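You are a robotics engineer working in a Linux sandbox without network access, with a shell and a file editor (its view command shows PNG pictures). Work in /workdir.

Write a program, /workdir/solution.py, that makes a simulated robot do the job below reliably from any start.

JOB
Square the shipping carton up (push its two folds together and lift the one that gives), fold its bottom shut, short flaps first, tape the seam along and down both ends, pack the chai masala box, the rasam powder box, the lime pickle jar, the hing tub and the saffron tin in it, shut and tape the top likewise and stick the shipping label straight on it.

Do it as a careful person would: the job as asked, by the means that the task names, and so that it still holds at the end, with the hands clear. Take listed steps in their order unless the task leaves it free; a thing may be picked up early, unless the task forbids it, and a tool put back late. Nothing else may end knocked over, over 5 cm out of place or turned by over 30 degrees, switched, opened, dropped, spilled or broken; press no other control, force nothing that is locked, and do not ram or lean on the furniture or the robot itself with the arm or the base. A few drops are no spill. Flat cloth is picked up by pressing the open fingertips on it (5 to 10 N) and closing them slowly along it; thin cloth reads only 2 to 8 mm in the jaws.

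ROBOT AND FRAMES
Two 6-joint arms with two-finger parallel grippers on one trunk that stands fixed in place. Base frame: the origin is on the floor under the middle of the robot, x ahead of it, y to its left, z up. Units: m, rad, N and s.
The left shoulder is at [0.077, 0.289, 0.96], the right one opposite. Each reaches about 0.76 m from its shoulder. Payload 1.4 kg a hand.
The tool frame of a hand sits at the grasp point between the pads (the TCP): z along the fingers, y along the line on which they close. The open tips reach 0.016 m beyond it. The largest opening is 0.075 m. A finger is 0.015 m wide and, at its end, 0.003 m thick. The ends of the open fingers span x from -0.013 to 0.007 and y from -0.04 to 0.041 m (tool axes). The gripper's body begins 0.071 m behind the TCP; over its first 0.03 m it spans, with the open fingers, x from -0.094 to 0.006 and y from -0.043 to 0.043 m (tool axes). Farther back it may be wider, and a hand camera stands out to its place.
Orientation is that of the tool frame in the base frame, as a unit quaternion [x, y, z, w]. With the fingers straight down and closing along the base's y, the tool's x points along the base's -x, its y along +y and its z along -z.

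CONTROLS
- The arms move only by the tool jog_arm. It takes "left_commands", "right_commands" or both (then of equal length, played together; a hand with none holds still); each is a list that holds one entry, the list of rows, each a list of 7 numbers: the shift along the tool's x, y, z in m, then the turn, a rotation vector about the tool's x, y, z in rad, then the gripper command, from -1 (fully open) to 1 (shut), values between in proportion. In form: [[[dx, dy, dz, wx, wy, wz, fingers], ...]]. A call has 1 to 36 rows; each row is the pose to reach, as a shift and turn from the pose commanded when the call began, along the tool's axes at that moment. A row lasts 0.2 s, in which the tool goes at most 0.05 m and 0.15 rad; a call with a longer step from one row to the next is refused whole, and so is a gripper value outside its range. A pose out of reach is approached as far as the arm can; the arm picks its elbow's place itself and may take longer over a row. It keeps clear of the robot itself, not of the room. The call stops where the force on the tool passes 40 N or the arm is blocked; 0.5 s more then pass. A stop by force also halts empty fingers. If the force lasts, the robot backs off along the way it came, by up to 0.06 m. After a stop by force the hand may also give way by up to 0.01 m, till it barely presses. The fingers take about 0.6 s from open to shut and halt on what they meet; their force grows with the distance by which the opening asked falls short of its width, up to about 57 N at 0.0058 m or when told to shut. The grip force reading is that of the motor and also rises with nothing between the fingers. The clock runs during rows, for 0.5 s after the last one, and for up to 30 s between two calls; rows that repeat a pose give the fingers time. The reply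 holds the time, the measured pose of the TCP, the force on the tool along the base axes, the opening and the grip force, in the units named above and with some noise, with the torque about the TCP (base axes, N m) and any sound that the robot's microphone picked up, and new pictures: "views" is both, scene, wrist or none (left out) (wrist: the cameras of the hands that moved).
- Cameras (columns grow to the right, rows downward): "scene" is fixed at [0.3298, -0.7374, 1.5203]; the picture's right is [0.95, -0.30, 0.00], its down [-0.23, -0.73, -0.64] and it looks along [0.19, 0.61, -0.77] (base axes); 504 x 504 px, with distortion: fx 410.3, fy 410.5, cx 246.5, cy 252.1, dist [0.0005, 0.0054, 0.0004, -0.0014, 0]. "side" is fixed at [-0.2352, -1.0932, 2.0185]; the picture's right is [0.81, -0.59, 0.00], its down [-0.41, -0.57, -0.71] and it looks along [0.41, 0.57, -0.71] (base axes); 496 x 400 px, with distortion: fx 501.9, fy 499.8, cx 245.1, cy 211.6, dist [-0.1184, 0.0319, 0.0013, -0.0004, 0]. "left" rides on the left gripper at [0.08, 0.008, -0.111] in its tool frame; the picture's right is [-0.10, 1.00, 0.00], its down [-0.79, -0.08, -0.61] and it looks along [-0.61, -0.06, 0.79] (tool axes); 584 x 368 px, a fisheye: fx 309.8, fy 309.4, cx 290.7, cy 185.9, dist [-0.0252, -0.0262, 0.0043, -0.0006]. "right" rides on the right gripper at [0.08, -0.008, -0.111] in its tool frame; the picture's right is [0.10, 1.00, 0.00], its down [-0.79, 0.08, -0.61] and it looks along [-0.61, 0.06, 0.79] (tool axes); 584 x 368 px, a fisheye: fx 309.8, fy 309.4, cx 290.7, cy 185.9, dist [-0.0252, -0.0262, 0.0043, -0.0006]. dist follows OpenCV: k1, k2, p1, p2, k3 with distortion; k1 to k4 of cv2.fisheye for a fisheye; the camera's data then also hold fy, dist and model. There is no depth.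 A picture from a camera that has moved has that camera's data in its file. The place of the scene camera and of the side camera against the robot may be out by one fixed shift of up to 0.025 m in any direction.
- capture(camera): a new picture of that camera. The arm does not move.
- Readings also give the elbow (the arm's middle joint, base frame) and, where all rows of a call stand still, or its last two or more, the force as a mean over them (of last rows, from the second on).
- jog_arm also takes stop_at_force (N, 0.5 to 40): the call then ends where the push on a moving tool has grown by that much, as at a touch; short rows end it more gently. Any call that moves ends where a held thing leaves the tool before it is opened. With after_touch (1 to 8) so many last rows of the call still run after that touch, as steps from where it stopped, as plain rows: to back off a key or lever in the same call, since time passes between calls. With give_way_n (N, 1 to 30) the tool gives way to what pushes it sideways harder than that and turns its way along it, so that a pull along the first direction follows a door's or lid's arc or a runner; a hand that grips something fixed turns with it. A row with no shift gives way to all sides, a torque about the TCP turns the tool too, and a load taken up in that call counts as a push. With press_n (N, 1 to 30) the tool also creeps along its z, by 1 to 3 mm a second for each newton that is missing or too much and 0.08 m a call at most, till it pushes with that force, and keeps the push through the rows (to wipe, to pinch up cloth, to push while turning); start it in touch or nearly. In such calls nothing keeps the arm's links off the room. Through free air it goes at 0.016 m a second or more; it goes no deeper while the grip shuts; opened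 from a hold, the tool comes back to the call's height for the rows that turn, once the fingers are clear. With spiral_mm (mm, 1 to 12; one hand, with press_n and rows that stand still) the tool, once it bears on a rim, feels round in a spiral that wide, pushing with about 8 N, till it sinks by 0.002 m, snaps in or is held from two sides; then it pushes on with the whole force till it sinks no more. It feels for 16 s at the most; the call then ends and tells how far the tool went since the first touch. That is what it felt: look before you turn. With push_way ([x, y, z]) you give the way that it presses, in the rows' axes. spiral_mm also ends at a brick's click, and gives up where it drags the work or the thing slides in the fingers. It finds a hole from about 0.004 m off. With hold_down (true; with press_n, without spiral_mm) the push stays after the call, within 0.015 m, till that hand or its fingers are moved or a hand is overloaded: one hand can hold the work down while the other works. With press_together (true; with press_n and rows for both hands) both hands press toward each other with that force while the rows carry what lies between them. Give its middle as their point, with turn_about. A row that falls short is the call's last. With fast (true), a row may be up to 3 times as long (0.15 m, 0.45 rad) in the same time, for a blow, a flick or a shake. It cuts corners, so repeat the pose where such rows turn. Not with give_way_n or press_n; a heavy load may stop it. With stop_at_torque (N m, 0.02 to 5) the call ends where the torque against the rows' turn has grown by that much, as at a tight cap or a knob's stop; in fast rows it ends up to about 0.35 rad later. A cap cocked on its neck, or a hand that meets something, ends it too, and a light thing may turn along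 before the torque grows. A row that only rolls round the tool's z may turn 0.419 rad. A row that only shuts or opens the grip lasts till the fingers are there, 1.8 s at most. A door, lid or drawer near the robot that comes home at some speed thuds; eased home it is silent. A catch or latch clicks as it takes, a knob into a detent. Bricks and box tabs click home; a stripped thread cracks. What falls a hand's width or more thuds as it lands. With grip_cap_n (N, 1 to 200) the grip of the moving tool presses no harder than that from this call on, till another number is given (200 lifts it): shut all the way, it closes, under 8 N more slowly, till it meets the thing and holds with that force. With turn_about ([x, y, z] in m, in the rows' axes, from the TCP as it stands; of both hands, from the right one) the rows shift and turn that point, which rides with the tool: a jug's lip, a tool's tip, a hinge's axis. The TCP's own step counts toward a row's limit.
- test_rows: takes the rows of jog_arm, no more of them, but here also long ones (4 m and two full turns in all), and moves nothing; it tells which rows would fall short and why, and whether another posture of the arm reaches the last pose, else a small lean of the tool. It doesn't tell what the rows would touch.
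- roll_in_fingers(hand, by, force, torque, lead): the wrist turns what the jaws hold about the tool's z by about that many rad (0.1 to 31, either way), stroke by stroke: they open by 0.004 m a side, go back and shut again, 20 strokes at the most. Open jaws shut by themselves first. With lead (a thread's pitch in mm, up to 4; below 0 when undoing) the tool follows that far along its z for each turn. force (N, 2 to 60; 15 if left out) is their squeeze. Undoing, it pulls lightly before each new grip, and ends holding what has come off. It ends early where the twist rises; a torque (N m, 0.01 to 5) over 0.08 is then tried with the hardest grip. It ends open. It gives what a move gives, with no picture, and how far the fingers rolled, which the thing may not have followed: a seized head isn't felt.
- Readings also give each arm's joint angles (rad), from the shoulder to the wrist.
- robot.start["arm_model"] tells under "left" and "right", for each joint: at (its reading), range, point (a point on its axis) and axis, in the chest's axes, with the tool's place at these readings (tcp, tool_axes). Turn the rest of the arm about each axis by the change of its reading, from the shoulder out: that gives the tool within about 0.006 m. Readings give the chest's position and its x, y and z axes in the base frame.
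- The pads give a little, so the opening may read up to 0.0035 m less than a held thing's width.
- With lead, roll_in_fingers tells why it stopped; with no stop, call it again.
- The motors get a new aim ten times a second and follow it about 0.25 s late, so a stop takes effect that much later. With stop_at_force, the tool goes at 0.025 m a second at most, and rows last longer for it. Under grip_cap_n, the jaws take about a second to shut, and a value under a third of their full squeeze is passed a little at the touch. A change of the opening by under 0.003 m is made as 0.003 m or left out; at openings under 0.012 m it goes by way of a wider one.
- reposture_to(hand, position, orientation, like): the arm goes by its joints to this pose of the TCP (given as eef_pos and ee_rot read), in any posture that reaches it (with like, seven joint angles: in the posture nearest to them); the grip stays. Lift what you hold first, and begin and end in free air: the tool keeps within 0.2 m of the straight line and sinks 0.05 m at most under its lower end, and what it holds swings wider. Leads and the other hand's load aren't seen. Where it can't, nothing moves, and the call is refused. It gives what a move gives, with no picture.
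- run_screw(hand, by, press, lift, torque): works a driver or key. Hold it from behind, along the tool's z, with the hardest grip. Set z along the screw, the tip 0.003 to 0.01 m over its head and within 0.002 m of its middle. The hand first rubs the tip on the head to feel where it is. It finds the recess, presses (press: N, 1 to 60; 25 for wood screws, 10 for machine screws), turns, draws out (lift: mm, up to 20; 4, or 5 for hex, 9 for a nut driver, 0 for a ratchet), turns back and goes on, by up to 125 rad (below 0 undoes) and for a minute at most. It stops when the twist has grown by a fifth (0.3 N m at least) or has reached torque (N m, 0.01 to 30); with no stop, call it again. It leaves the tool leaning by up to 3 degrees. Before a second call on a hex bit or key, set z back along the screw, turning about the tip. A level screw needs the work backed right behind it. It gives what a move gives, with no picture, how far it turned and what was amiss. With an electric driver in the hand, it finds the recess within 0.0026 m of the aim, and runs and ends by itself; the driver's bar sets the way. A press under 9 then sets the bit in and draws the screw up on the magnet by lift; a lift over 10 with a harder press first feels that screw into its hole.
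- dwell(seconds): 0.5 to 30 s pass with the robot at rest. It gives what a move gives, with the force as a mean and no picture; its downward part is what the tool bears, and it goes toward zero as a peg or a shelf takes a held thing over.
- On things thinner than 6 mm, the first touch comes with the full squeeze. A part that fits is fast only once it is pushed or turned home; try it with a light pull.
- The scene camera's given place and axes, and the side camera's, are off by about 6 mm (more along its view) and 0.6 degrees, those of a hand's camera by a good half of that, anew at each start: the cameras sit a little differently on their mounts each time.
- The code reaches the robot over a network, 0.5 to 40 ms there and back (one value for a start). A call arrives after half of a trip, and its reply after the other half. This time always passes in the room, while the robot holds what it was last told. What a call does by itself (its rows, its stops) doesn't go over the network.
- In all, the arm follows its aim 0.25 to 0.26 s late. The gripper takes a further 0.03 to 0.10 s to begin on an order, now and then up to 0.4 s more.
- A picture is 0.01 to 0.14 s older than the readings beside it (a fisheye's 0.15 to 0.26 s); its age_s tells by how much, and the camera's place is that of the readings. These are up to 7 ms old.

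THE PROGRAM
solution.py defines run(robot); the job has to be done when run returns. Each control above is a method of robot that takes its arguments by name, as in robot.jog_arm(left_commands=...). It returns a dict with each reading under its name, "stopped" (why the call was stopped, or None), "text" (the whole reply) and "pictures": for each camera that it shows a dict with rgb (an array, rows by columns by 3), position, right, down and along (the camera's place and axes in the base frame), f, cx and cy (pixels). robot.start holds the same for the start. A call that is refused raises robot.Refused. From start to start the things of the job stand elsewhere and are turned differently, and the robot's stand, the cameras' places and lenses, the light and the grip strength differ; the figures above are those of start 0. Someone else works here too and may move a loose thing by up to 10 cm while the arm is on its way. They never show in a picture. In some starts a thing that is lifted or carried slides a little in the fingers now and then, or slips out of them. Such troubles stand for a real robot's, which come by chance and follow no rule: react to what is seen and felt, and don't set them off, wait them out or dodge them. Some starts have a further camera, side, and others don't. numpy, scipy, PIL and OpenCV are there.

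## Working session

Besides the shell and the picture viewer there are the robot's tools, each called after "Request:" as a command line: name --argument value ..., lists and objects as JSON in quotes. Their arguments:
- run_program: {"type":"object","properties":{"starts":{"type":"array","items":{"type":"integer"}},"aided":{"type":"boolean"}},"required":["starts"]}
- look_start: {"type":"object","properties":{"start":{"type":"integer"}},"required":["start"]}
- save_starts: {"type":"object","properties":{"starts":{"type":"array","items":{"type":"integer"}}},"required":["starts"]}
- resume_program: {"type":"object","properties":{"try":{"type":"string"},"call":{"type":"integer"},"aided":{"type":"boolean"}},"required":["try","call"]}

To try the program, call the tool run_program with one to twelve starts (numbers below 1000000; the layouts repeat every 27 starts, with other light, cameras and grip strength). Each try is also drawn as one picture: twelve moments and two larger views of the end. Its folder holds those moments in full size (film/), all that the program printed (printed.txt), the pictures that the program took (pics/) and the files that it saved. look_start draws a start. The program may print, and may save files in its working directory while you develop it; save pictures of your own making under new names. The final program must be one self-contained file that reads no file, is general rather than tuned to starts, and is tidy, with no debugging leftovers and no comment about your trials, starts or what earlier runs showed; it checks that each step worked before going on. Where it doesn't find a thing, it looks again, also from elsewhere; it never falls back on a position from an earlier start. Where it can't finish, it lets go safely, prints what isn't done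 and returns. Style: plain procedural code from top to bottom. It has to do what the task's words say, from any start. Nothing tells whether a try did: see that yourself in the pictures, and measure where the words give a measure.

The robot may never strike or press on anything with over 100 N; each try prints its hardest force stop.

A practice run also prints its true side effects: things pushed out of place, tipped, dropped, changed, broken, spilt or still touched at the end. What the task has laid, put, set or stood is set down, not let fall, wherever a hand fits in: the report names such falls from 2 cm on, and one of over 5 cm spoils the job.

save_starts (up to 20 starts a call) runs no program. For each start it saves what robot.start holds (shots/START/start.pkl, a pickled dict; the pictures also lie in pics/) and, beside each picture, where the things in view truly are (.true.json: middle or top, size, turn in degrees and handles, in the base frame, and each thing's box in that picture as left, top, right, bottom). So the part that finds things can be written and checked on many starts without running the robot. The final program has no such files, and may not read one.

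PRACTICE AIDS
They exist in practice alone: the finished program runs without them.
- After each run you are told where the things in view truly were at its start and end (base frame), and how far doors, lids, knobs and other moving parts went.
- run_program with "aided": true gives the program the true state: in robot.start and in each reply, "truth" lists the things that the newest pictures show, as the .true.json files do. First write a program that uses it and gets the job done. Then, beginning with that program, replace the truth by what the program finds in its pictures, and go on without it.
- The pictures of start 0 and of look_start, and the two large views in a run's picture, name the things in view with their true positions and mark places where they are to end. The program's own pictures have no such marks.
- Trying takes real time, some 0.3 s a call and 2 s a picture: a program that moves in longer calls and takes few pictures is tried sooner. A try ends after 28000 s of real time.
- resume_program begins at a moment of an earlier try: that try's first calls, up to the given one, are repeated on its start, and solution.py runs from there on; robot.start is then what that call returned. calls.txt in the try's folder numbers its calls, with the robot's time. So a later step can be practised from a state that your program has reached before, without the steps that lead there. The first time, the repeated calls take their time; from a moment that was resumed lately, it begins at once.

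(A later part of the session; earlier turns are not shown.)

```bash
cd /workdir; cat src/erect.py src/fold.py
```

```text
from handling import *


def edge_pose(h, x, half, off, inward, along, gap=0.0, up=0.0, squeeze=0.0, down=0.0):
    """Shut fingertips on the table with their flat side against the left or right edge of the flat carton at x."""
    A, s = rot(Z, x[2]), SIDE[h]
    up += math.sin(deg(along)) * (0.005 if along > 0 else -0.011)
    R = A @ rot(Y, -deg(along)) @ lean(-90 * s, inward, -90 * s)
    return (*tip(placed(x, V(off, s * (half + 0.003 + gap), up)), R), 1.0, A @ V(0, -s * squeeze, -down))


def drag_plan(x, goal):
    """A way to slide the flat carton toward a goal between two fingertips: by its folds, or by its ends while it lies crosswise.

    Returns the poses as a function of the share of the way, and where the carton then lies."""
    quarter = math.copysign(math.pi / 2, x[2]) if abs(x[2]) > deg(55) else 0.0
    half, start, end = 0.134 if quarter else 0.205, V(x[0], x[1], x[2] - quarter), V(*goal, -quarter / 2)
    leans = [V(inward, along) for inward in (12, 2, 22, -10) for along in (10, 20, 0, 30, -10, 40, -20, -30)]

    def ease(h, k, off, angles):
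        return merit(h, [edge_pose(h, start + (end - start) * k, half, off, *angles, gap) for gap in (0, 0.02)], ('table', 'carton'), GOODS, 0.0)
    best = (-1, None, None)
    for off in (0, -0.05, 0.05, -0.1, 0.1):
        ends = {h: [max(leans, key=lambda a: ease(h, k, off, a)) for k in (0, 1)] for h in HANDS}
        worst = min(ease(h, k, off, a + (b - a) * k) for h, (a, b) in ends.items() for k in (0, 0.25, 0.5, 0.75, 1))
        if worst > best[0] + 0.003:
            best = (worst, off, ends)
    worst, off, ends = best
    log('   drag', x.round(3), round(worst, 3), off, ends)  # dev

    def poses(k, **kw):
        return {h: edge_pose(h, start + (end - start) * k, half, off, *(a + (b - a) * k), **kw) for h, (a, b) in ends.items()}
    return poses, end + V(0, 0, quarter)


def flat_outline(x):
    return placed(x, [(a, b, 0.02) for a in np.linspace(-0.136, 0.136, 9) for b in np.linspace(-0.205, 0.205, 13)])


def choose_places():
    """Where the carton is opened and where it is worked on, clear of the label feeder, and where the gun waits."""
    feeder = [G.blocks['feeder'], G.blocks['label']]
    G.bench = next((V(0.47, y) for y in np.arange(-0.2, -0.28, -0.01) if gaps(flat_outline((0.47, y + 0.045, 0)), 0.01, feeder).min() > 0), V(0.47, -0.28))
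    x = max(0.44, G.table[0] + 0.105)
    G.work = next((V(x, y) for y in np.arange(-0.14, -0.2, -0.01) if gaps(V(x, y, TABLE + 0.05)[None], 0.18, feeder)[0] > 0), V(x, -0.2))
    places = [V(x, y, deg(turn)) for y in (-0.6, -0.61, -0.59) for x in (0.5, 0.48, 0.52, 0.46) for turn in (38, 42, 34)]
    G.rack = max(places, key=lambda x: min(gun_ease(x, WORK_GRASP), gun_ease(x, gun_grasp(15, False)), placed(x, V(-0.15, -0.03, 0))[1] - G.table[2] + 0.02))
    log('   places', G.bench, G.work, G.rack, G.table)  # dev


def clear_away(poses, points):
    """Sets aside the goods that are near some poses of the left hand or near some points."""
    room_for = [np.column_stack(balls('left', solve('left', *e[:2])[0], 0.0)) for e in poses]
    G.needed = np.vstack([G.needed, np.column_stack([points, np.full(len(points), 0.015)]), *room_for])
    for _ in range(8):
        near = [name for name in GOODS if in_the_way(G.at[name], GOODS[name][2], 0.008)]
        if not near:
            return
        log('   in the way', near)  # dev
        if not any(park(name) for name in near + sorted(GOODS.keys() - near, key=lambda name: G.at[name][1])):
            break
    raise Trouble('the goods could not be cleared away')


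def align(x):
    """Slides the flat carton to where it is opened; returns its place."""
    for _ in range(5):
        x[2] = (x[2] + math.pi) % (2 * math.pi) - math.pi
        if np.abs(x[:2] - G.bench).max() < 0.015 and abs(x[2]) < deg(4):
            return x
        poses, end = drag_plan(x, G.bench)
        clear_away([poses(k, gap=gap)['left'] for k, gap in ((0, 0.02), (0, 0), (0.5, 0), (1, 0))], np.vstack([flat_outline(x + (end - x) * k) for k in (0.25, 0.5, 1)]))
        travel(poses(0, gap=0.02, up=0.03), grip=1.0)
        together([poses(0, gap=0.014, up=0.008)], step=0.012)
        settle(*HANDS)
        together([poses(0, gap=0.012, down=2), poses(0, down=2), poses(0, squeeze=3, down=3), poses(0, squeeze=6, down=3)], step=0.008)
        together([poses(k, squeeze=6, down=3) for k in (0.5, 1, 1)], step=0.012, turn=0.06)
        log('   dragged', *((lag(h) * 1000).round() for h in HANDS))  # dev
        together([poses(1, squeeze=2, down=2), poses(1), poses(1, gap=0.012, up=0.005), poses(1, gap=0.015, up=0.04)], step=0.012)
        G.blocks['carton'] = block((*end[:2], TABLE + 0.007), end[2], (0.272, 0.41, 0.014))
        x = see_flat(end)
    raise Trouble('the flat carton could not be slid into place')


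def fold_poses(x, along):
    """Poses of both fingertips on the folds of the carton at x as a function of the walls' angle.

    tilt is that of the lower long wall, which rolls on its right corner; that corner lies at y."""
    A = rot(Z, x[2])
    first = {'left': A @ rot(Y, -deg(along)) @ lean(-90, 15, -90), 'right': A @ rot(Y, -deg(5)) @ lean(90, -8, 90)}
    last = {'left': A @ rot(Y, -deg(30)) @ lean(-90, 35, -90), 'right': A @ rot(Y, -deg(12)) @ lean(90, 27, 90)}

    def poses(angle, tilt, y, squeeze=0.0, down=0.0, gap=0.0, up=0.0):
        u, w = (V(0, math.cos(deg(a)), math.sin(deg(a))) for a in (tilt, 180 - angle + tilt))
        corner, n, k = V(0, y, 0.004), V(0, w[2], -w[1]), min(1, angle / 60)
        at = {'left': corner + LONG * u + (0.012 * w + 0.007 * n if angle > 80 else 0.003 * u - Z * 0.004),
              'right': corner + (WIDE - 0.012 * (angle > 70) + 0.003 * (1 - k)) * w - 0.007 * k * n - Z * 0.003 * (angle == 0)}
        share, push = {'left': (angle - 45) / 40, 'right': (angle - 15) / 60}, A @ unit(at['right'] - at['left']) * squeeze
        return {h: (*tip(placed(x, at[h] + V(0, SIDE[h] * gap, up)), between((X, first[h]), (X, last[h]), np.clip(share[h], 0, 1))[1]), 1.0,
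                    SIDE[h] * push - Z * down * (h == 'left')) for h in HANDS}
    return poses


def crack(poses, force):
    """Pushes the two folds together and lifts the right one; returns whether it gave."""
    travel(poses(0, 0, -0.035, gap=0.015, up=0.04), grip=1.0)
    together([poses(0, 0, -0.035, gap=0.012, up=0.008)], step=0.012)
    settle(*HANDS)
    together([poses(0, 0, -0.035, 0, 3, gap=0.008)] + [poses(0, 0, -0.035, squeeze, 5) for squeeze in (0, 3, 5, 8, 8)], step=0.005)
    steps = [poses(0, 0, -0.035, squeeze, 6) for squeeze in (8, *np.linspace(10, force, 8), *np.linspace(force, 14, 4))]
    for s in steps:
        s['right'] = (s['right'][0] + Z * 0.034, *s['right'][1:3], s['right'][3] - Z)
    together(steps, step=0.006)
    apart = np.linalg.norm(fingertip('left') - fingertip('right'))
    log('   crack', force, round(apart, 3), *((fingertip(h)[2] - TABLE).round(3) for h in HANDS))  # dev
    return apart > 0.37 and fingertip('right')[2] > TABLE + 0.02


def bend_open(poses):
    """Raises the walls and bends them well past square, since they spring back."""
    together([poses(20, 0, -0.035, 12, 5), poses(30, 0, -0.04, 11, 5), poses(45, 0, -0.05, 9, 4), poses(60, 0, -0.06, 7, 4), poses(75, 0, -0.07, 4, 2)], step=0.012)
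    log('   75', round(np.linalg.norm(fingertip('left') - fingertip('right')), 3), *((lag(h) * 1000).round() for h in HANDS))  # dev
    over = [(85, 5, -0.06), (100, 20, -0.05), (110, 30, -0.04), (120, 38, -0.02), (135, 50, 0), (150, 62, 0.02)]
    together([poses(*e, 3) for e in over], step=0.012)
    log('   150', round(np.linalg.norm(fingertip('left') - fingertip('right')), 3), *((lag(h) * 1000).round() for h in HANDS))  # dev
    dwell(1)
    together([poses(*e) for e in (over[4], over[3], over[1], (90, 0, -0.06))], step=0.012)
    go({'left': [(aim('left')[0] + V(0, 0.03, 0.03), aim('left')[1])], 'right': [(aim('right')[0] + V(0, -0.11, 0.04), aim('right')[1])]})


def note_lying(x):
    G.lying = x
    G.blocks['carton'] = block((*x[:2], TABLE + WIDE / 2 * math.cos(x[3])), x[2], (0.272, LONG - WIDE * math.sin(x[3]), WIDE * math.cos(x[3]) + 0.004))


def square_up():
    """Opens the flat carton to a tube that lies on a long wall."""
    x = see_flat(G.flat)
    for attempt in range(4):
        x = align(x)
        along = max((12, 18, 24, 30, 36), key=lambda a: merit('left', [fold_poses(x, a)(0, 0, -0.035, gap=0.015)['left']], ('table', 'carton'), GOODS, 0.0))
        poses = fold_poses(x, along)
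        clear_away([poses(0, 0, -0.035, gap=gap)['left'] for gap in (0, 0.02)], flat_outline(x))
        if crack(poses, 29 + 2 * attempt):
            bend_open(poses)
        else:
            together([poses(0, 0, -0.035, gap=0.01, up=0.03), poses(0, 0, -0.035, gap=0.015, up=0.06)])
        guess = V(*placed(x, V(0, 0.035, 0))[:2], x[2], deg(-18))
        note_lying(guess)
        seen, sure = see_lying(guess)
        note_lying(seen)
        if sure > 0.9 and seen[3] > deg(-35):
            return
        x = see_flat(x)
    raise Trouble('the carton would not open')


def pinched(h):
    """Whether a hand's shut fingers hold card or paper."""
    return G.r[h + '_width'] > 0.0012 or G.r[h + '_grasp_force'] > 1.12 * G.empty[h]


def raise_poses(x, goal):
    """The right hand's poses for standing the lying carton on its top flaps: it takes the upper bottom flap and draws the far edge toward a goal."""
    pivot, high = placed(x, V(0.133, WIDE / 2 * math.sin(x[3]), 0.005)), WIDE * math.cos(x[3]) - 0.002

    def at(k, tilt, wrist, bend=None, lower=0.0, off=0.0, grip=1.0):
        A = rot(Z, x[2] * (1 - k))
        hinge = pivot + (goal - pivot) * k + A @ rot(Y, deg(tilt)) @ V(-0.183, 0, high) - Z * lower
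        B, F = A @ rot(Y, deg(90 - wrist)), A @ rot(Y, deg(90 - wrist if bend is None else bend))
        return tip(hinge - F @ X * FLAP + (B @ V(0.028, 0, off) if grip > 0.65 else (B + F) @ X * 0.014), B @ rot(Z, deg(-10)) @ lean(0, 90, -90), grip)
    p, R, _ = at(0, 0, 55, 0, 0, 0.012)
    reach = [(p - rot(Z, x[2]) @ X * 0.06, R, -1.0), (p, R, -1.0)]
    pinch = [(*at(0, 0, 55, 21, 0, 0.01)[:2], 0.2), at(0, 0, 55, grip=0.7)] + [at(0, 0, 55)] * 3
    drag = [at(k, tilt, 55 - 10 * k, None, 0.004 * k) for k, tilt in ((0.1, 4), (0.3, 12), (0.5, 21), (0.75, 32), (1, 42))]
    over = [at(1, tilt, 45 - 17 * (tilt - 42) / 48, tilt + 2, 0.008, 0, grip) for tilt, grip in ((48, 0.6), (55, 0.4), (62, 0.2), (70, 0), (80, -0.2), (88, -0.4))]
    p, R, _ = over[-1]
    return reach, pinch, drag, over + [(p + V(-0.01, 0, 0.025), R, -0.8), (p + V(-0.03, 0, 0.05), R, -0.8)]


def stand_up():
    """Stands the lying carton up, bottom flaps on top."""
    for _ in range(3):
        goal = V(max(0.335, G.table[0] + 0.012), G.work[1] - 0.055, TABLE)
        reach, pinch, drag, over = raise_poses(G.lying, goal)
        travel({'right': reach[0]}, grip=-1.0)
        go({'right': reach[1:]}, step=0.02)
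        go({'right': pinch}, step=0.008)
        log('   pinch', G.r['right_width'], G.r['right_grasp_force'])  # dev
        if pinched('right'):
            go({'right': drag}, step=0.015)
            go({'right': over}, step=0.012)
            set_box(c=V(goal[0] + 0.135, goal[1] + 0.03), psi=0.0, skew=deg(-20), legs=True, left=0, right=0, far=-5, near=0)
            see_box(*HANDS, free=('skew',))
            if G.box.sure > 0.9:
                return
            for name in panels(G.box.c, 0, 0, G.box.flaps, True):
                del G.blocks[name]
        else:
            go({'right': reach[::-1]}, step=0.02)
        x, sure = see_lying(G.lying)
        note_lying(x)
        if sure < 0.85:
            break
    raise Trouble('the carton could not be stood up')
from erect import *


def spot(box, v, u, z):
    """A point by the middle of a carton's rim: v across, u along it to the left, z up."""
    return box[0] + rot(Z, box[1]) @ V(v, u, z)


def flap_pose(box, name, tilt, off, bend, ahead=0.0, grip=1.0, down=0.0, skew=0.0, deep=0.055):
    """Fingers astride an upper flap, off from its middle toward the hand; the flap is bent inward, and the hand by some degrees more."""
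    hinge, n, _ = sides(*box, skew)[name]
    axis = np.cross(n, Z)
    way = axis * np.sign(axis @ rot(Z, box[1]) @ (X if name in HANDS else -Y))
    R = rot(axis, deg(bend + ahead)) @ lean(math.degrees(math.atan2(way[1], way[0])), tilt)
    return (*tip(hinge - way * off + rot(axis, deg(bend)) @ Z * deep, R), grip, -Z * down)


def pinch_flap(h, name, tilt, off, ahead=0.0, wide=-0.6, free=()):
    """Takes an upper flap between the fingers; returns the carton's place."""
    for _ in range(3):
        box, bend = (G.box.c, G.box.psi), G.box.flaps[name]

        def at(share, grip, **kw):
            return flap_pose(box, name, tilt, off, bend, ahead * share, grip, skew=G.box.skew, **kw)
        travel({h: at(1, wide, deep=0.115)}, grip=wide)
        go({h: [at(1, wide), at(0.7, 0.2), at(0.3, 0.7), at(0, 1.0), at(0, 1.0)]}, step=0.012, turn=0.08)
        if G.r[h + '_grasp_force'] < 30:
            fingers(h, 0.7)
            fingers(h, 1.0)
        log('   pinch', name, G.r[h + '_width'], G.r[h + '_grasp_force'], (lag(h) * 1000).round())  # dev
        if pinched(h) and G.r[h + '_width'] < 0.006:
            return box
        go({h: [at(0, wide), at(1, wide, deep=0.115)]}, step=0.015)
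        see_box(h, free=(*free, name))
    raise Trouble(f'the {name} flap could not be taken')


def crease_short():
    """Bends the short flaps of the loose tube one by one; held down by them, it is pulled square and to its place."""
    for name, ahead, tilt in (('right', 0, 28), ('left', 15, 30)):
        c, _ = pinch_flap('right', name, tilt, 0.0, ahead, -1.0, ('skew',))
        box, skew = (V(*G.work, c[2]), 0.0), G.box.skew

        def at(bend, ahead, share, **kw):
            return flap_pose(box, name, tilt, 0.0, bend, ahead, skew=skew * share, **kw)
        go({'right': [at(0, 0, 1, down=-1), at(0, 0, 1, down=3), at(5, 10, 0.8, down=5), at(20, 14, 0.4, down=6), at(35, 14, 0, down=6), at(45, 14, 0, down=6),
                      at(25, 0, 0, down=1), at(22, 0, 0, grip=0.0), at(22, 0, 0, grip=0.0, deep=0.125)]}, step=0.01, turn=0.08)
        set_box(c=box[0], psi=0.0, skew=0.0, **{name: 25})
        see_box(*HANDS, free=('skew', name))


def short_pose(h, box, bend, torque=0.0, gap=0.0):
    """Shut fingertips that push a short flap inward."""
    A, s, a = rot(Z, box[1]), SIDE[h], deg(bend)
    n, up = V(0, s * math.cos(a), math.sin(a)), V(0, -s * math.sin(a), math.cos(a))
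    R = A @ (lean(-90, 42) @ rot(X, deg(-22)) if h == 'left' else rot(Y, deg(-4)) @ lean(90, 42, 180))
    return (*tip(spot(box, *(V(0, s * LONG / 2, -CARD) + up * 0.06 + n * (0.006 + gap))), R), 1.0, -A @ n * torque / 0.06)


def fold_short():
    """Folds both short flaps at once; they spring back about half way."""
    for _ in range(3):
        box, first = (G.box.c, G.box.psi), min(G.box.flaps[h] for h in HANDS)

        def at(*a, **kw):
            return {h: short_pose(h, box, *a, **kw) for h in HANDS}
        torque = 0.25 if first < 15 else 0.15
        travel(at(first, gap=0.04), grip=1.0)
        together([at(first), at(first + 7, torque * 0.6), at(first + 17, torque), at(first + 30, torque), *(at(bend, 0.2) for bend in (60, 75, 90, 103) if bend > first + 30)], step=0.012)
        log('   short', *((lag(h) * 1000).round() for h in HANDS))  # dev
        together([at(80, 0.05), at(60), at(45, gap=0.02)], step=0.015)
        set_box(left=52, right=52)
        see_box(*HANDS, free=HANDS)
        if min(G.box.flaps[h] for h in HANDS) > 35:
            return
    raise Trouble('the short flaps would not fold')


def bar_pose(box, up, u, v, tilt, down=0.0):
    """The right hand upside down, so that its fingertips and the corner of its body bear on flaps like a bar."""
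    R = rot(Z, box[1]) @ rot(Y, deg(-2)) @ lean(90, tilt, 180)
    return spot(box, v, u, up) - R @ V(-0.013, 0, 0.016), R, 1.0, -Z * down


def hold_pose(box, up, down=0.0):
    """The left hand's open fingertips, one on each long flap."""
    return (*tip(spot(box, 0, 0.085, up), rot(Z, box[1]) @ lean(-90, 54)), -1.0, -Z * down)


def leave_flap():
    p, R = aim('left')
    go({'left': [(p, R, 0.65, 0 * Z), (p, R), (p, R), (p + rot(Z, G.box.psi) @ V(0, 0.06, 0.012), R)]}, step=0.012)


def fold_long():
    """Folds the long flaps over the short ones; in the end the left hand holds them down."""
    box = pinch_flap('left', 'far', 70, 0.09)

    def far(bend, ahead, down):
        return flap_pose(box, 'far', 70, 0.09, bend, ahead, down=down)

    def bridge(up, u, down=0.0):
        return bar_pose(box, up, u, -0.026, 47, down)

    def bar(up, v, down=0.0):
        return bar_pose(box, up, 0.025, v, 50, down)
    go({'left': [far(0, 0, 3)]})
    travel({'right': bridge(0.1, -0.03)}, grip=1.0)
    go({'right': [bridge(0.08, 0.075), bridge(0.05, 0.072, 1), bridge(-0.002, 0.067, 5)]}, step=0.012)
    log('   bridge', (lag('right') * 1000).round())  # dev
    go({'left': [far(5, 6, 5), far(20, 8, 6), far(40, 5, 5)]}, step=0.01, turn=0.08)
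    log('   far 40', (lag('left') * 1000).round())  # dev
    go({'right': [bridge(0.04, 0.067), bridge(0.09, 0.04)]}, step=0.012)
    go({'left': [far(55, 2, 4), far(64, 0, 4)], 'right': [bar(0.085, 0), bar(0.075, 0.031)]}, step=0.01, turn=0.08)
    settle('right')
    go({'right': [bar(0.048, 0.031, 1), bar(0.038, 0.031, 6)]}, step=0.012)
    leave_flap()
    go({'right': [bar(0.018, 0.033, 8), bar(0.01, 0.036, 10)]}, step=0.012)
    log('   far shut', (lag('right') * 1000).round())  # dev
    set_box(left=90, right=90, far=90)
    see_box('left')
    box = pinch_flap('left', 'near', 78, 0.09)

    def near(bend, ahead, down):
        return flap_pose(box, 'near', 78, 0.09, bend, ahead, down=down)
    go({'left': [near(5, 6, 3), near(20, 8, 4), near(50, 5, 4)]}, step=0.01, turn=0.08)
    log('   near 50', (lag('left') * 1000).round())  # dev
    go({'right': [bar(0.04, 0.036, 2), bar(0.09, 0.036), bar(0.085, 0.002)]}, step=0.012)
    go({'left': [near(64, 0, 4)]}, step=0.01, turn=0.08)
    settle('right')
    go({'right': [bar(0.06, 0.002, 1), bar(0.047, 0.002, 5), bar(0.037, 0.002, 11)]}, step=0.012)
    leave_flap()
    go({'right': [bar(0.018, 0, 13), bar(0.008, 0, 14)]}, step=0.012)
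    log('   both shut', (lag('right') * 1000).round())  # dev
    set_box(near=90)
    box = see_box('left')
    travel({'left': hold_pose(box, 0.04)}, grip=-1.0)
    go({'left': [hold_pose(box, 0.004)] + [hold_pose(box, 0.002, down) for down in (4, 8, 12)]}, step=0.012)
    go({'right': [bar(0.02, 0, 5), bar(0.03, 0), bar(0.1, 0)]}, step=0.012)
    log('   held', (lag('left') * 1000).round())  # dev
    see_box('right', free=('far', 'near'))
    if min(G.box.flaps['far'], G.box.flaps['near']) < 70:
        raise Trouble('the long flaps are not down')
    set_box(far=90, near=90)
```

```bash
cd /workdir; cat src/seal.py src/pack.py src/job.py src/harness.py
```

```text
from fold import *

# The gun hangs a little lower and to one side of where the arm's readings have it (across the seam, along it, up).
GUN_SAG = V(0.0, 0.0, 0.0)


def roller_pose(box, u, z, pitch, along=0.0, down=0.0, v=0.0):
    """The right hand's pose with the gun's roller over the seam, nose down by some degrees, and its push."""
    A = rot(Z, box[1])
    R = A @ rot(X, deg(pitch)) @ np.column_stack([-Y, Z, -X])
    return spot(box, v, u, z) + R @ (G.grasp[0] - ROLLER), R @ G.grasp[1], 1.0, A @ V(0, along, -down)


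def rips(ways, **kw):
    """Moves the hands slowly; returns whether tape was heard to come off the roll."""
    G.heard = ''
    go(ways, **{'step': 0.008, 'turn': 0.08, **kw})
    return 'rip' in G.heard


def tack():
    """Tapes the right half of the seam while the left hand holds the long flaps down."""
    box = (G.box.c, G.box.psi)
    for v in (0, 0.012, -0.012, 0.024, -0.024):
        def at(u, z, *push):
            return roller_pose(box, u, z, 85, *push, v=v)
        travel({'right': at(-0.1, 0.05)}, pace=0.08)
        settle('right')
        G.spy.gun('tack')  # dev
        stuck = rips({'right': [at(-0.1, 0.016), at(-0.1, 0.014, 0, 5), at(-0.1, 0.014, 0, 10), at(-0.1, 0.014, 0, 10), at(-0.085, 0.014, 2, 10)]})
        stuck = stuck and rips({'right': [at(-0.01, 0.014, 2, 10)]})
        u = -0.01 if stuck else -0.085
        go({'right': [at(u, 0.014, 0, 4), at(u, 0.02), at(u - 0.01, 0.06), at(-0.1, 0.09), at(-0.17, 0.06)]}, step=0.02)
        if stuck:
            go({'left': [hold_pose(box, 0.002, 5), hold_pose(box, 0.004), hold_pose(box, 0.06)]}, step=0.015)
            see_box('left', free=('far', 'near'))
            if min(G.box.flaps['far'], G.box.flaps['near']) < 70:
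                raise Trouble('the tape did not hold the flaps')
            set_box(far=90, near=90)
            return v
    raise Trouble('the tape would not stick')


def end_pose(box, v=0.0, gap=0.0, push=0.0, up=0.0):
    """The left hand's shut fingertips on the left end wall."""
    A = rot(Z, box[1])
    return (*tip(spot(box, v, LONG / 2 + 0.005 + gap, up - 0.032), A @ lean(-90, 45, -90)), 1.0, -A @ Y * push)


def turn_box(goal, turn):
    """Slides and turns the shut carton between the left fingertips and the gun's roller."""
    for _ in range(3):
        c, psi = G.box.c, G.box.psi
        if np.abs(c[:2] - goal).max() < 0.015 and abs(psi - turn) < deg(4):
            return
        off = 0.012 * np.sign(turn - psi) * (abs(turn - psi) > deg(8))

        def at(k, gap=0.0, push=0.0, up=0.0):
            box = (c + (V(*goal, c[2]) - c) * k, psi + (turn - psi) * k)
            return {'left': end_pose(box, off, gap, push, up), 'right': roller_pose(box, -0.134 - gap, up - 0.04, 85, push, v=-off)}
        travel(at(0, 0.03), grip=1.0, pace=0.08)
        together([at(0), at(0, 0, 2), at(0, 0, 3.5)], step=0.008)
        together([at(k, 0, 3.5) for k in (0.2, 0.4, 0.6, 0.8, 1, 1)], step=0.012, turn=0.07)
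        together([at(1), at(1, 0.025), at(1, 0.03, 0, 0.05)], step=0.015)
        set_box(c=goal, psi=turn)
        see_box('left')


def brace_pose(box, gap=0.0, down=0.0, along=0.0):
    """The left hand astride the far edge, with one pad on the top."""
    R = rot(Z, box[1]) @ lean(-145, 42, -90)
    return spot(box, 0.05, 0, 0.002 + gap) - R @ V(0, -0.0375, 0.016), R, -1.0, rot(Z, box[1]) @ V(0, along, -down)


def strip(v):
    """One strip of tape up the right end, along the seam and down the left end, while the left hand holds the carton."""
    held = (G.box.c, G.box.psi)
    travel({'left': brace_pose(held, 0.03)}, grip=-1.0)
    settle('left')
    G.point['left'] = V(0, -0.0375, 0.016)
    go({'left': [brace_pose(held, 0.002)] + [brace_pose(held, 0, down) for down in (6, 12, 12)]}, step=0.01)
    box = see_box()

    def press(s, z, pitch, v):
        """Presses the roller on an end wall till the tape sticks; returns how far to the side that was."""
        for side in v + V(0, 0.012, -0.012, 0.024, -0.024):
            go({'right': [roller_pose(box, s * 0.142, z, pitch, v=side)]}, step=0.012)
            shares = (0.1, 0.4, 0.7, 1, 1)
            if rips({'right': [roller_pose(box, s * 0.134, z, pitch, -s * 9 * k, v=side) for k in shares], 'left': [brace_pose(held, 0, 12, s * 3 * k) for k in shares]}):
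                return side
            ease(s, z, pitch, side)
        raise Trouble('the tape would not stick on an end of the carton')

    def ease(s, z, pitch, v):
        go({'right': [roller_pose(box, s * u, z, pitch, -s * push, v=v) for u, push in ((0.134, 4.5), (0.136, 0), (0.143, 0))],
            'left': [brace_pose(held, 0, 12, s * 1.5), brace_pose(held, 0, 12)]}, step=0.008)

    def at(*a):
        return roller_pose(box, *a, v=v)
    travel({'right': at(-0.155, -0.044, 85)}, pace=0.08)
    settle('right')
    G.spy.gun('strip')  # dev
    v = press(-1, -0.044, 85, v)
    laid = [rips({'right': [at(-0.134, -0.018, 82, 9, -1)]})]
    ease(-1, -0.013, 80, v)
    laid.append(rips({'right': [at(-0.138, 0.024, 74), at(-0.095, 0.024, 74), at(-0.095, 0.014, 74, 0, 5), at(-0.095, 0.014, 74, 0, 10), at(-0.07, 0.014, 72, 1, 10)]}))
    laid.append(rips({'right': [at(0, 0.014, 65, 1, 10)]}))
    laid.append(rips({'right': [at(0.05, 0.014, 55, 1, 10)]}))
    laid.append(rips({'right': [at(0.114, 0.014, 42, 1, 10)]}))
    G.spy.gun('edge')  # dev
    go({'right': [at(0.114, 0.014, 42, 0, 4), at(0.116, 0.02, 40), at(0.145, 0.018, 40), at(0.145, -0.016, 40)]}, step=0.008)
    v = press(1, -0.016, 40, v - 0.004)
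    laid.append(rips({'right': [at(0.134, -0.046, 40, -9, 1)]}))
    G.spy.gun('leg')  # dev
    ease(1, -0.046, 40, v)
    go({'right': [at(0.16, -0.04, 50), at(0.16, 0.09, 70)]}, step=0.015)
    go({'left': [brace_pose(held, 0, 6), brace_pose(held), brace_pose(held, 0.04)]}, step=0.02)
    G.point['left'] = Z * 0.016
    travel({'left': LOOKOUT['left']})
    go({'right': [at(0, 0.07, 70), at(-0.15, 0.06, 70)]}, step=0.025)
    log('   laid', laid)  # dev
    see_box('left')
    return all(laid)


def seal(turn):
    """Tapes the seam that is on top, turning the carton by some degrees so that the gun reaches both ends."""
    fetch_gun()
    v = tack()
    for _ in range(2):
        turn_box(G.work, deg(turn))
        if strip(v):
            return
    raise Trouble('the tape is not down all along')


def clamp_pose(h, p, psi, turn, gap=0.0, squeeze=0.0):
    """Shut fingertips on an end wall, on an axis through p that the carton can swing round; the hand is turned about that axis."""
    A, s = rot(Z, psi), SIDE[h]
    R = A @ rot(Y, deg(turn - (60 if h == 'left' else 75))) @ lean(-90 * s, *((55, 0) if h == 'left' else (45, 180)))
    return (*tip(p + A @ Y * s * (0.128 + gap), R), 1.0, -s * squeeze * A @ Y)


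def flip():
    """Turns the carton over: held off its middle, it swings round as it is lifted, and is set down on its taped bottom."""
    def at(p, psi, *a):
        return {h: clamp_pose(h, p, psi, *a) for h in HANDS}

    def over(dx, z, *a):
        return at(V(G.work[0] + dx, G.work[1], TABLE + z), 0.0, *a)
    box = see_box(*HANDS)
    p = spot(box, -0.012, 0, -RIM - 0.036)
    travel(at(p, box[1], 0, 0.026), grip=1.0)
    settle(*HANDS)
    together([at(p, box[1], 0, 0, squeeze) for squeeze in (0, 2, 5, 10, 10)], step=0.008)
    together([over(0, 0.14, 0, 0, 10)] + [over(0, 0.175, 0, 0, 10)] * 6 + [over(0, 0.175, 45, 0, 10)] * 2 + [over(0, 0.175, 85, 0, 10)] * 3, step=0.008)
    together([over(0, 0.13, 85, 0, 10), over(0.02, 0.11, 85, 0, 10), over(0.02, 0.085, 85, 0, 10)], step=0.008)
    together([over(0.02, 0.085, 85, 0, 5), over(0.02, 0.085, 85), over(0.02, 0.1, 85, 0.03)], step=0.008)
    set_box(c=G.work - (0.02, 0), psi=0.0, skew=0.0, legs=False, **dict.fromkeys(SIDES, 0))
    see_box(*HANDS)
    if G.box.sure < 0.9:
        raise Trouble('the carton did not come to stand on its bottom')
from seal import *

# Places in the carton (across, along), in the order they are filled, with the tilts of the hand that reach them and the goods that go there.
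SLOTS = [(0.03, -0.088, (45, 41, 49), ('hing tub', 'saffron tin')), (-0.027, -0.086, (45, 41, 49), ('hing tub', 'saffron tin')),
         (0.0, -0.033, (30, 26, 34), ('lime pickle jar',)),
         (0.03, 0.078, (8, 3, 13), ('chai masala box', 'rasam powder box')), (-0.03, 0.078, (8, 3, 13), ('chai masala box', 'rasam powder box'))]


def way_in(name, v, u, turn, tilt):
    """The left hand's way down into the open carton with one of the goods, as steep as its reach allows."""
    box = (G.box.c, G.box.psi)
    p = spot(box, v, u, TABLE + 0.012 + GOODS[name][2] - 0.012 - box[0][2])
    middle = rot(Z, box[1]) @ V(-0.6 * v, np.clip(u, -0.07, 0.07) - u, 0)

    def steep(p):
        return p, lean(turn, next((t for t in range(tilt, 76, 2) if solve('left', p, lean(turn, t))[1] > 0.2), 76))
    return [steep(p + middle + Z * 0.2), steep(p + middle + Z * 0.11), (p + middle * 0.7 + Z * 0.05, lean(turn, tilt)), (p, lean(turn, tilt))]


def pack_one(name, v, u, tilts):
    """Puts one of the goods at a place in the carton; returns whether it could be taken for that."""
    def ease(turn, tilt, width):
        return merit('left', way_in(name, v, u, turn, tilt)[1:], (), ('table', name), width + 0.012)

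    def choose(x):
        ways = {}
        for grasp in grasps(name, x, tilts, True):
            ways.setdefault(grasp[2], grasp)
        turns = math.degrees(G.box.psi) - 90 + V(0, 5, -5, 10, -10, 15, -15, 20)
        best = max(((min(ease(turn, g[2], g[3]), g[0] + 0.005), turn, g) for g in ways.values() for turn in turns), key=lambda e: e[0], default=None)
        if best: log('   slot', name, round(best[0], 3), round(best[1]), np.round(best[2], 3))  # dev
        G.turn_in = best and best[1]
        return best and best[2]
    for _ in range(3):
        if not pick(name, choose):
            return False
        way = way_in(name, v, u, G.turn_in, G.carried[2])
        if put(way, way[-2::-1]):
            return True
        find(name)
    raise Trouble(f'the {name} keeps slipping')


def pack():
    """Packs the goods, the far end of the carton first."""
    left, G.needed = list(GOODS), np.zeros((0, 4))
    for v, u, tilts, kinds in SLOTS:
        for _ in range(6):
            names = [name for name in kinds if name in left]
            done = next((name for name in names if pack_one(name, v, u, tilts)), None)
            if done:
                left.remove(done)
                break
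            if not any(park(name, tilts, True) for name in names) and not any(park(name) for name in left if name not in names):
                break
        if not done:
            raise Trouble(f'the {names[0]} cannot be reached')
        see_box()
    for name in GOODS:
        del G.blocks[name]


def label_pose(p, turn, tilt, roll, grip=1.0):
    return tip(p, lean(turn, tilt, roll), grip)


def take_label():
    """Pinches the label's free end and draws it off the feeder; returns the hand's turn against the label, and its roll."""
    for _ in range(4):
        x = G.at['label']

        def at(way, back, up, grip=1.0):
            return label_pose(placed(x, V(-0.037, 0, 0.075 + up)) - rot(Z, x[2] + deg(way[0])) @ X * back, math.degrees(x[2]) + way[0], way[1], way[2], grip)
        ways = [(twist, tilt, roll) for twist in (0, -10, 10, -20, 20, -30) for tilt in (78, 70) for roll in (90, -90)]
        way = max(ways, key=lambda w: merit('left', [at(w, back, 0) for back in (0, 0.05)], ('feeder', 'label'), (), 0.024) - 2e-4 * abs(w[0]))
        travel({'left': at(way, 0.05, 0.004)}, grip=0.35)
        settle('left')
        seen = find_label([snap(n) for n in ('left', *G.watchers)], (x[0] - 0.02, x[0] + 0.02, x[1] - 0.02, x[1] + 0.02))
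        if seen is not None and np.linalg.norm((seen - x)[:2]) < 0.02:
            go({'left': [at(way, 0, 0, 0.35)]}, step=0.008)
            settle('left')
            fingers('left', 1.0)
            log('   pinch label', way, G.r['left_width'], G.r['left_grasp_force'])  # dev
            if pinched('left'):
                go({'left': [at(way, 0.02, 0.012)]}, step=0.005)
                go({'left': [at(way, 0.06, 0.04), at(way, 0.1, 0.09)]}, step=0.01)
                del G.blocks['label']
                return way[0], way[2]
            go({'left': [at(way, 0, 0, 0.35), at(way, 0.05, 0.004, 0.35)]}, step=0.012)
        find('label')
    raise Trouble('the label could not be taken')


def stick_label():
    """Lays the label lengthwise on the far long flap and dabs it down."""
    box = see_box(*HANDS)
    find('label')
    twist, roll = take_label()
    turn = math.degrees(box[1])

    def at(u, z, tilt=72, grip=1.0):
        return label_pose(spot(box, 0.042, u, z), turn - 90 + twist, tilt, roll, grip)

    def dab(u, z, down=0.0, v=0.042):
        return (*tip(spot(box, v, u, z), lean(turn - 10, 25, -80)), 1.0, -Z * down)
    G.held['left'] = np.array([(0, 0.05 * np.sign(roll), 0.09, 0.04)])
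    travel({'left': at(0.05, 0.1, 76)})
    unload('left')
    go({'left': [at(0.02, 0.085, 76)]}, step=0.015)
    settle('left')
    go({'left': [at(0.02, 0.055, 76), at(0.028, 0.04, 76), at(0.035, 0.022, 74), at(0.037, 0.01)]}, step=0.008)
    travel({'right': dab(-0.04, 0.05)}, grip=1.0)
    settle('right')
    go({'right': [dab(-0.04, 0.002), dab(-0.04, 0.002, 8), dab(-0.04, 0.002, 8)]}, step=0.008)
    go({'left': [at(0.037, 0.012, grip=0.75)] * 3 + [at(0.055, 0.014, grip=0.75), at(0.08, 0.018, grip=0.75)]}, step=0.005)
    go({'left': [at(0.14, 0.04, grip=0.75)]}, step=0.015)
    go({'right': [dab(-0.04, 0.002, 3), dab(-0.04, 0.02)]})
    travel({'left': LOOKOUT['left']}, grip=-1.0)
    for u in (-0.015, 0.015, 0.042):
        go({'right': [dab(u, 0.02), dab(u, 0.002), dab(u, 0.002, 7), dab(u, 0.002, 7), dab(u, 0.002, 2), dab(u, 0.02)]}, step=0.012)
    go({'right': [dab(0.042, 0.06)]})
from pack import *


def prepare():
    """Calibrates, looks round, and clears the gun and the goods out of the way."""
    G.flat = calibrate()
    G.blocks['carton'] = block((*G.flat[:2], TABLE + 0.007), G.flat[2], (0.272, 0.41, 0.014))
    survey()
    choose_places()
    G.home = move_gun(G.rack)
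    box = (V(*G.work, TABLE + 2 * RIM), 0.0)
    poses = [clamp_pose('left', V(*G.work, TABLE + z), 0.0, turn, 0.03) for z, turn in ((0.1, 0), (0.085, 85))]
    poses += [end_pose((box[0], deg(turn)), 0, 0.03) for turn in (0, 25, 50)]
    clear_away(poses, np.array([spot(box, 0.17 * math.cos(a), 0.17 * math.sin(a), -0.07) for a in np.arange(0, 6.28, 0.1)]))


def shut_bottom():
    crease_short()
    fold_short()
    fold_long()


def tape_bottom():
    seal(56)
    turn_box(G.work, 0.0)
    lay_gun(G.rack)


def shut_top():
    see_box(*HANDS)
    fold_short()
    fold_long()


def tape_top():
    seal(48)
    lay_gun(G.rack)


def tidy():
    move_gun(G.home)
    travel(LOOKOUT, grip=-1.0)


STEPS = [('clearing the table', prepare), ('squaring the carton up', square_up), ('standing it up', stand_up), ('folding its bottom shut', shut_bottom),
         ('taping the bottom', tape_bottom), ('turning it over', flip), ('packing', pack), ('folding its top shut', shut_top),
         ('taping the top', tape_top), ('sticking the label on', stick_label), ('putting the tape gun back', tidy)]
import pickle, glob, time, os, traceback
def wrap(a,per=360): return (a+per/2)%per-per/2
class Spy:
    """Development harness: wraps the robot, logs to log.txt, keeps the truth apart from the program."""
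    def __init__(s,robot,n=0):
        s.robot,s.n,s.T,s.seen,s.t,s.watch,s.fr,s.last=robot,n,{},{},0,False,None,''; s.Refused=robot.Refused; s.f=open('log.txt','a'); s.start=s.take(robot.start); s.k=n
    def take(s,r):
        r=dict(r); t=r.pop('truth',None) or []
        for x in (t.get('things',t) if isinstance(t,dict) else t): s.T[x['name']]=x; s.seen[x['name']]=s.n
        s.t=r.get('t',s.t); return r
    def say(s,*a):
        s.f.write(f'[{s.n} {s.t:.0f}s] '+' '.join(f'{x:.4g}' if isinstance(x,float) else str(x) for x in a)+'\n'); s.f.flush()
    def __getattr__(s,name):
        fn=getattr(s.robot,name)
        def call(**kw):
            if s.watch and name=='jog_arm' and 'views' not in kw: kw['views']='scene'
            r=fn(**kw); s.n+=1; r=s.take(r)
            known=('stops so far','t:','left_','right_','chest','left joints','right joints')
            extra=[l for l in r['text'].split('\n') if l.strip() and not l.startswith(known)] if name!='capture' else []
            if extra or r.get('stopped'): s.say('   >>',' | '.join(extra)[:200])
            if s.watch and name=='jog_arm':
                st=s.state()
                if st!=s.last: s.say('     ~',st)
                s.last=st
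            return r
        return call
    def fresh(s,n,age=6): return s.T.get(n) if s.n-s.seen.get(n,-99)<=age else None
    def state(s,age=0):
        C='shipping carton'; out=[f"{n[16:].replace(' flap','').replace(' bottom','B').replace(' top','T').replace(' wall','W')}={t['now']:.0f}" for n,t in sorted(s.T.items()) if 'now' in t and s.fresh(n,age) and ('wall' in n and 'left' in n or 'flap' in n and abs(t['now'])>1.5)]
        t=s.fresh(C,age)
        return ' '.join(out)+(f" {t['centre']} yaw {t['yaw']} tilt {t['tilt']}" if t else '')
    def true_flat(s):
        b,l=s.T['shipping carton back wall'],s.T['shipping carton left wall']
        u=unit((V(*l['centre'])-V(*b['centre']))*V(1,1,0)); c=V(*b['centre'])+u*0.085
        return V(c[0],c[1],math.atan2(u[1],u[0])-math.pi/2)
    def framed(s,flat):
        try: s.fr=(s.true_flat(),V(*flat)); s.say('frame off',((s.fr[1]-s.fr[0])[:2]*1e3).round(),round(wrap(math.degrees(s.fr[1][2]-s.fr[0][2])),1))
        except KeyError: s.fr=(np.zeros(3),np.zeros(3))
    def to(s,p,yaw=0):
        tf,fl=s.fr; d=deg(wrap(math.degrees(fl[2]-tf[2])))
        return V(*(fl[:2]+(rot(Z,d)@V(p[0]-tf[0],p[1]-tf[1],0))[:2]),p[2] if len(p)>2 else 0),yaw+math.degrees(d)
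    def thing(s,name):
        t=s.fresh({'gun':'red tape gun','label':'shipping label'}.get(name,name),12)
        if not t: return
        p,y=s.to(t['centre'],t['yaw']); x=G.at[name]
        s.say('     err',name,((x[:2]-p[:2])*1e3).round(),'' if name in GOODS and GOODS[name][3] else round(wrap(math.degrees(x[2])-y-(90 if name=='label' else 0),360 if name in('gun','label') else 180)),'tilt',t['tilt'])
    def keep(s,kind,cams,**d):
        pickle.dump(dict(d,cams=[slim(c) for c in cams],cast=G.cast,level=G.level,T={k:v for k,v in s.T.items() if s.fresh(k)},fr=s.fr),open(f'd_{kind}_{s.n:03d}.pkl','wb'))
    def true_box(s):
        w={k:s.fresh('shipping carton'+k) for k in (' left wall',' right wall','',' back wall')}; P={k:s.to(t['centre'])[0] for k,t in w.items() if t}
        c=(P[' left wall']+P[' right wall'])/2 if ' left wall' in P and ' right wall' in P else (P['']+P[' back wall'])/2 if '' in P and ' back wall' in P else None
        t=w[''] or w[' back wall']
        return c,(wrap(s.to(t['centre'],t['yaw'])[1]+90,180) if t else None)
    def box(s,cams,best,free):
        n=best[0]; c,psi=s.true_box() if s.T else (None,None)
        s.say('   box',n['c'][:2].round(3),round(math.degrees(n['psi'])),*(f"{k}={math.degrees(n[k]) if k=='skew' else n[k]:.0f}" for k in free),f'{best[1]:.2f}/{best[2]:.2f}',
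              'err',c is not None and ((n['c']-c)[:2]*1e3).round(),psi is not None and round(math.degrees(n['psi'])-psi),'|',s.state(6).split(' [')[0])
        s.keep('box',cams,best=best,free=free)
    def lying(s,cams,x,pure,cover):
        c,_=s.true_box() if s.T else (None,None)
        s.say('   lying',x[:2].round(3),np.degrees(x[2:]).round(),f'{pure:.2f}/{cover:.2f}','err',c is not None and ((x[:2]-c[:2])*1e3).round(),'|',s.state(6)); s.keep('lying',cams,x=x)
    def flat(s,cams,x,pure,cover):
        try: t=s.true_flat(); p,y=s.to(t,math.degrees(t[2])); e=(((x-p)[:2]*1e3).round(),round(wrap(math.degrees(x[2])-y)))
        except KeyError: e=''
        s.say('   flat',x[:2].round(3),round(math.degrees(x[2])),f'{pure:.2f}/{cover:.2f}','err',*e)
    def gun(s,tag):
        if not s.T: return
        if not s.watch: snap('scene')
        t=s.fresh('red tape gun',0)
        if not t: return
        p,R=pose('right'); Rg=R@G.grasp[1].T; o=p-Rg@G.grasp[0]; A=rot(Z,G.box.psi)
        s.say('     gun',tag,'true-model vuz',(A.T@(s.to(t['centre'])[0]-o)*1e3).round(),'tilt',t['tilt'],round(math.degrees(math.acos(Rg[2,2]))),'roller',(A.T@(fingertip('right')-G.box.c)*1e3).round())
def slim(cam): return {k:v for k,v in cam.items() if k in('p','R','f','c','k','fish','rgb','name')}
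def ckpt(name):
    d={k:v for k,v in G.__dict__.items() if k not in('robot','say','spy')}; d['_spy']={k:getattr(G.spy,k) for k in ('n','T','seen','fr')}
    pickle.dump(d,open(f'ck_{name}.pkl','wb')); log('== ckpt',name,'call',G.spy.n)
def devrun(robot,last=99,src=None,first=0,watch=()):
    spy=Spy(robot)
    if src:
        d=pickle.load(open(glob.glob(f'/workdir/runs/{src}/ck_{first}.pkl')[0],'rb')); spy.__dict__.update(d.pop('_spy')); G.__dict__.update(d); G.robot=spy
    else: begin(spy)
    G.say,G.spy=spy.say,spy
    try:
        for i,(name,step) in enumerate(STEPS):
            if first<=i<=last:
                log('==',i,name); spy.watch=i in watch; step(); ckpt(i+1)
    except Trouble as e: log('TROUBLE',e)
    except Exception: log('CRASH',traceback.format_exc())
```

```bash
cd /workdir; cat tools/dry.py tools/build.py tools/lg.sh tools/m.py tools/sub.py
```

```text
"""Kinematic dry run over layouts: dry.py [layouts]; reports the least joint margin and room per stage."""
import sys,os,json,glob,inspect; sys.path.insert(0,'/workdir/tools')
import built as B
from built import *
def truth(s):
    T={}
    for f in glob.glob(f'/workdir/shots/{s}/pics/*.true.json'):
        for t in json.load(open(f))['things']: T[t['name']]=t
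    return T
class Quiet:
    def __getattr__(s,n): return lambda *a,**k: None
def dry(s,verbose=False,last=99):
    T=truth(s); st=pickle.load(open(f'/workdir/shots/{s}/start.pkl','rb')); G.__dict__.clear(); begin(SimpleNamespace(start=st)); G.r=dict(G.r); G.spy=Quiet(); G.watchers=[]; out=[]; worst={}; rows=[0]
    G.say=lambda *a: (out.append(' '.join(map(str,a))) if verbose or '!!' in str(a[0]) and 'route' in str(a[0]) or 'in the way' in str(a[0]) else None)
    b,l=T['shipping carton back wall'],T['shipping carton left wall']; u=unit((V(*l['centre'])-V(*b['centre']))*V(1,1,0)); flat=V(*(V(*b['centre'])+u*.085)[:2],math.atan2(u[1],u[0])-math.pi/2)
    def fdrive(track,push=None,**kw):
        who=[f.function for f in inspect.stack(0) if f.filename.endswith('built.py') and f.function not in('go','together','travel','fingers','settle','ease','rips','press','<genexpr>')][0]
        for h,tr in track.items():
            for e in tr[::2]+tr[-1:]:
                q=e[0]; G.grip[h]=e[1]; p,R=place_of(h,q); m=min((q-LIM[:,0]).min(),(LIM[:,1]-q).min(),q[2]-.24017); P,r=balls(h,q)
                near={n:gaps(P[22*(n in('table','feeder','label')):],r[22*(n in('table','feeder','label')):],[bl]).min() for n,bl in G.blocks.items() if n[:5] not in('wall ','flap ','carto') and not(n=='table' and len(G.held[h])) and not (who in('pick','put') and n==getattr(G,'cur',None)) and not(who in('take_gun','lay_gun') and n in('gun','handle'))}
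                o=other(h); M=whole(o,track[o][min(len(track[o])-1,[id(x) for x in tr].index(id(e)))][0] if o in track else G.q[o]); near['mate']=(np.linalg.norm(P[:,None]-M[0],axis=2)-r[:,None]-M[1]).min()
                n=min(near,key=near.get); w=worst.setdefault((stage[0],who,h[0]),[9,9,''])
                w[0]=min(w[0],m)
                if near[n]<w[1]: w[1:]=near[n],n
            G.q[h]=tr[-1][0]
        rows[0]+=len(tr)+2.5; G.heard+='rip'
        w=getattr(G,'want',.0215); G.r.update(left_width=w if who in('pick','put') else .003,right_width=.0215 if who=='take_gun' else .003,left_grasp_force=58,right_grasp_force=58)
        return G.r
    B.drive=fdrive; B.pose=aim; B.settle=lambda *a,**k:None; B.dwell=lambda t:None; B.snap=lambda n:None
    def cal():
        G.empty={h:45 for h in HANDS}; G.q={h:solve(h,*LOOKOUT[h])[0] for h in HANDS}; return flat
    B.calibrate=cal
    edge=EDGE.get(s%27,(.3,.4,-.76,.72))
    B.find_edge=lambda c,ax,lo,hi,al: edge[0] if ax==0 else edge[1] if lo>0 else edge[2]
    B.find_leaflet=lambda c: V(edge[3],-.22,0)
    def thing(c,n,*a):
        G.cur=n
        if n in G.at: return G.at[n]
        t=T.get({'gun':'red tape gun','label':'shipping label'}.get(n,n)) or dict(centre=(flat[0],flat[1]-.32),yaw=10)
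        return V(*t['centre'][:2],deg(wrap(t['yaw']+90*(n=='label'))))
    B.spot_thing=B.find_good=thing; B.find_label=lambda c,*a: G.at['label']; B.match=lambda c,sh,x,*a:(x,1,1)
    def sflat(g):
        look(*HANDS); G.blocks['carton']=block((*g[:2],TABLE+.007),g[2],(.272,.41,.014)); return V(*g)
    def sbox(*hands,free=()):
        look(*hands); G.box.sure=1
        for k in free:
            if k in('far','near') : G.box.flaps[k]=90
        return set_box()
    B.see_flat=sflat; B.see_box=sbox; B.see_lying=lambda g:(look(*HANDS) and g,1)
    ocrack,opick=ORIG; B.crack=lambda *a: ocrack(*a) or True
    def fpick(name,choose):
        def ch(x):
            g=choose(x); G.cur=name
            if g: G.want=g[3]-.001
            return g
        return opick(name,ch)
    B.pick=fpick; stage=[0]
    try:
        for i,(n,f) in enumerate(STEPS[:last+1]): stage[0]=i; f()
    except Trouble as e: out.append(f'TROUBLE {e}')
    bad=[f'{k[0]}:{k[1]}/{k[2]}'+(f' m{v[0]:.2f}' if v[0]<MM else '')+(f' {v[2]}{v[1]*1e3:.0f}' if v[1]<GG else '') for k,v in worst.items() if v[0]<MM or v[1]<GG]
    print(s,vars(G).get('bench'),vars(G).get('work'),f'{rows[0]*.2:.0f}s','|',', '.join(bad)); [print('     ',o) for o in out]
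ORIG=(B.crack,B.pick); MM=float(os.environ.get('MM',.12)); GG=float(os.environ.get('GG',.002))
EDGE=pickle.load(open('/workdir/data/edges.pkl','rb')) if os.path.exists('/workdir/data/edges.pkl') else {}
if __name__=='__main__':
    for s in map(int,sys.argv[1:]): dry(s,'V' in os.environ,int(os.environ.get('LAST',99)))
#!/usr/bin/env python
"""build.py final | build.py 'devrun args'  -> solution.py ; always writes tools/built.py (dev, importable)"""
import sys,re
ORDER='geo motion space vision calib things carton scene handling erect fold seal pack job'.split()
def join(dev):
    imports,body=[],[]
    for m in ORDER+['harness']*dev:
        out=[]
        for l in open(f'/workdir/src/{m}.py').read().split('\n'):
            if re.match(r'from (%s) import \*'%'|'.join(ORDER),l): continue
            if re.match(r'(import|from) \S+',l): imports.append(l); continue
            if l.rstrip().endswith('# dev') and not dev: continue
            out.append(l)
        body.append('\n'.join(out).strip('\n'))
    std=sorted({l for l in imports if re.match(r'(import|from) (math|re|types|itertools|pickle)',l)},key=lambda l:(l[0]=='f',l)); rest=sorted(set(imports)-set(std),key=lambda l:(l[0]=='f',l))
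    head=open('/workdir/src/head.txt').read()
    return re.sub(r'\n{4,}','\n\n\n',head+'\n'.join(std)+'\n\n'+'\n'.join(rest)+'\n\n'+'\n\n\n'.join(body)+'\n')
open('/workdir/tools/built.py','w').write(join(True))
if len(sys.argv)>1:
    open('/workdir/solution.py','w').write(join(False) if sys.argv[1]=='final' else join(True)+f'def run(robot):\n    devrun(robot,{sys.argv[1]})\n')
#!/bin/bash
# lg.sh run [grep pattern]
for d in $(ls -d /workdir/runs/$1* | sort -t t -k3 -n); do echo "## $(basename $d)"; grep -E "${2:-.}" $d/log.txt | cut -c1-${W:-190}; done
#!/usr/bin/env python
# m.py cols spec... ; spec = glob[:x0,y0,x1,y1][:scale]  (last run, or RUN)
import sys,glob,os,cv2,numpy as np
d=sorted(glob.glob('/workdir/runs/'+os.environ.get('RUN','')+'*'))[-1]
if os.path.exists('/workdir/v/a.png'): os.remove('/workdir/v/a.png')
ims=[]
for s in sys.argv[2:]:
    g,*o=s.split(':'); sc=1; box=None
    for e in o:
        if ',' in e: box=list(map(int,e.split(',')))
        else: sc=float(e)
    for f in sorted(glob.glob(g if g[0]=='/' else f'{d}/pics/{g}.png')):
        im=cv2.imread(f)
        if box: im=im[box[1]:box[3],box[0]:box[2]]
        im=cv2.resize(im,None,fx=sc,fy=sc,interpolation=cv2.INTER_CUBIC if sc>1 else cv2.INTER_AREA)
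        cv2.putText(im,os.path.basename(f)[:-4],(2,12),0,.4,(0,255,255),1); ims.append(im)
n=int(sys.argv[1]); rows=[]
for i in range(0,len(ims),n):
    H=max(m.shape[0] for m in ims[i:i+n]); rows.append(np.hstack([np.pad(m,((0,H-m.shape[0]),(0,0),(0,0))) for m in ims[i:i+n]]))
W=max(r.shape[1] for r in rows); a=np.vstack([np.pad(r,((0,0),(0,W-r.shape[1]),(0,0))) for r in rows])
cv2.imwrite('/workdir/v/a.png',a); print(len(ims),a.shape)
def sub(f,a,b,n=1):
    f=f if f[0]=='/' else '/workdir/src/'+f
    s=open(f).read(); assert s.count(a)>=1,(f,a); open(f,'w').write(s.replace(a,b,n))
def cut(f,name,new):
    """replaces the top-level def name by new text"""
    import re
    f='/workdir/src/'+f; s=open(f).read(); m=re.search(r'^def %s\(.*?(?=^\S|\Z)'%name,s,re.S|re.M); assert m,name
    m=re.search(r'^def %s\([^\n]*\n(?:(?:[ \t][^\n]*)?\n)*'%name,s,re.M)
    open(f,'w').write(s[:m.start()]+(new.strip('\n')+'\n\n\n' if new else '')+s[m.end():])
```

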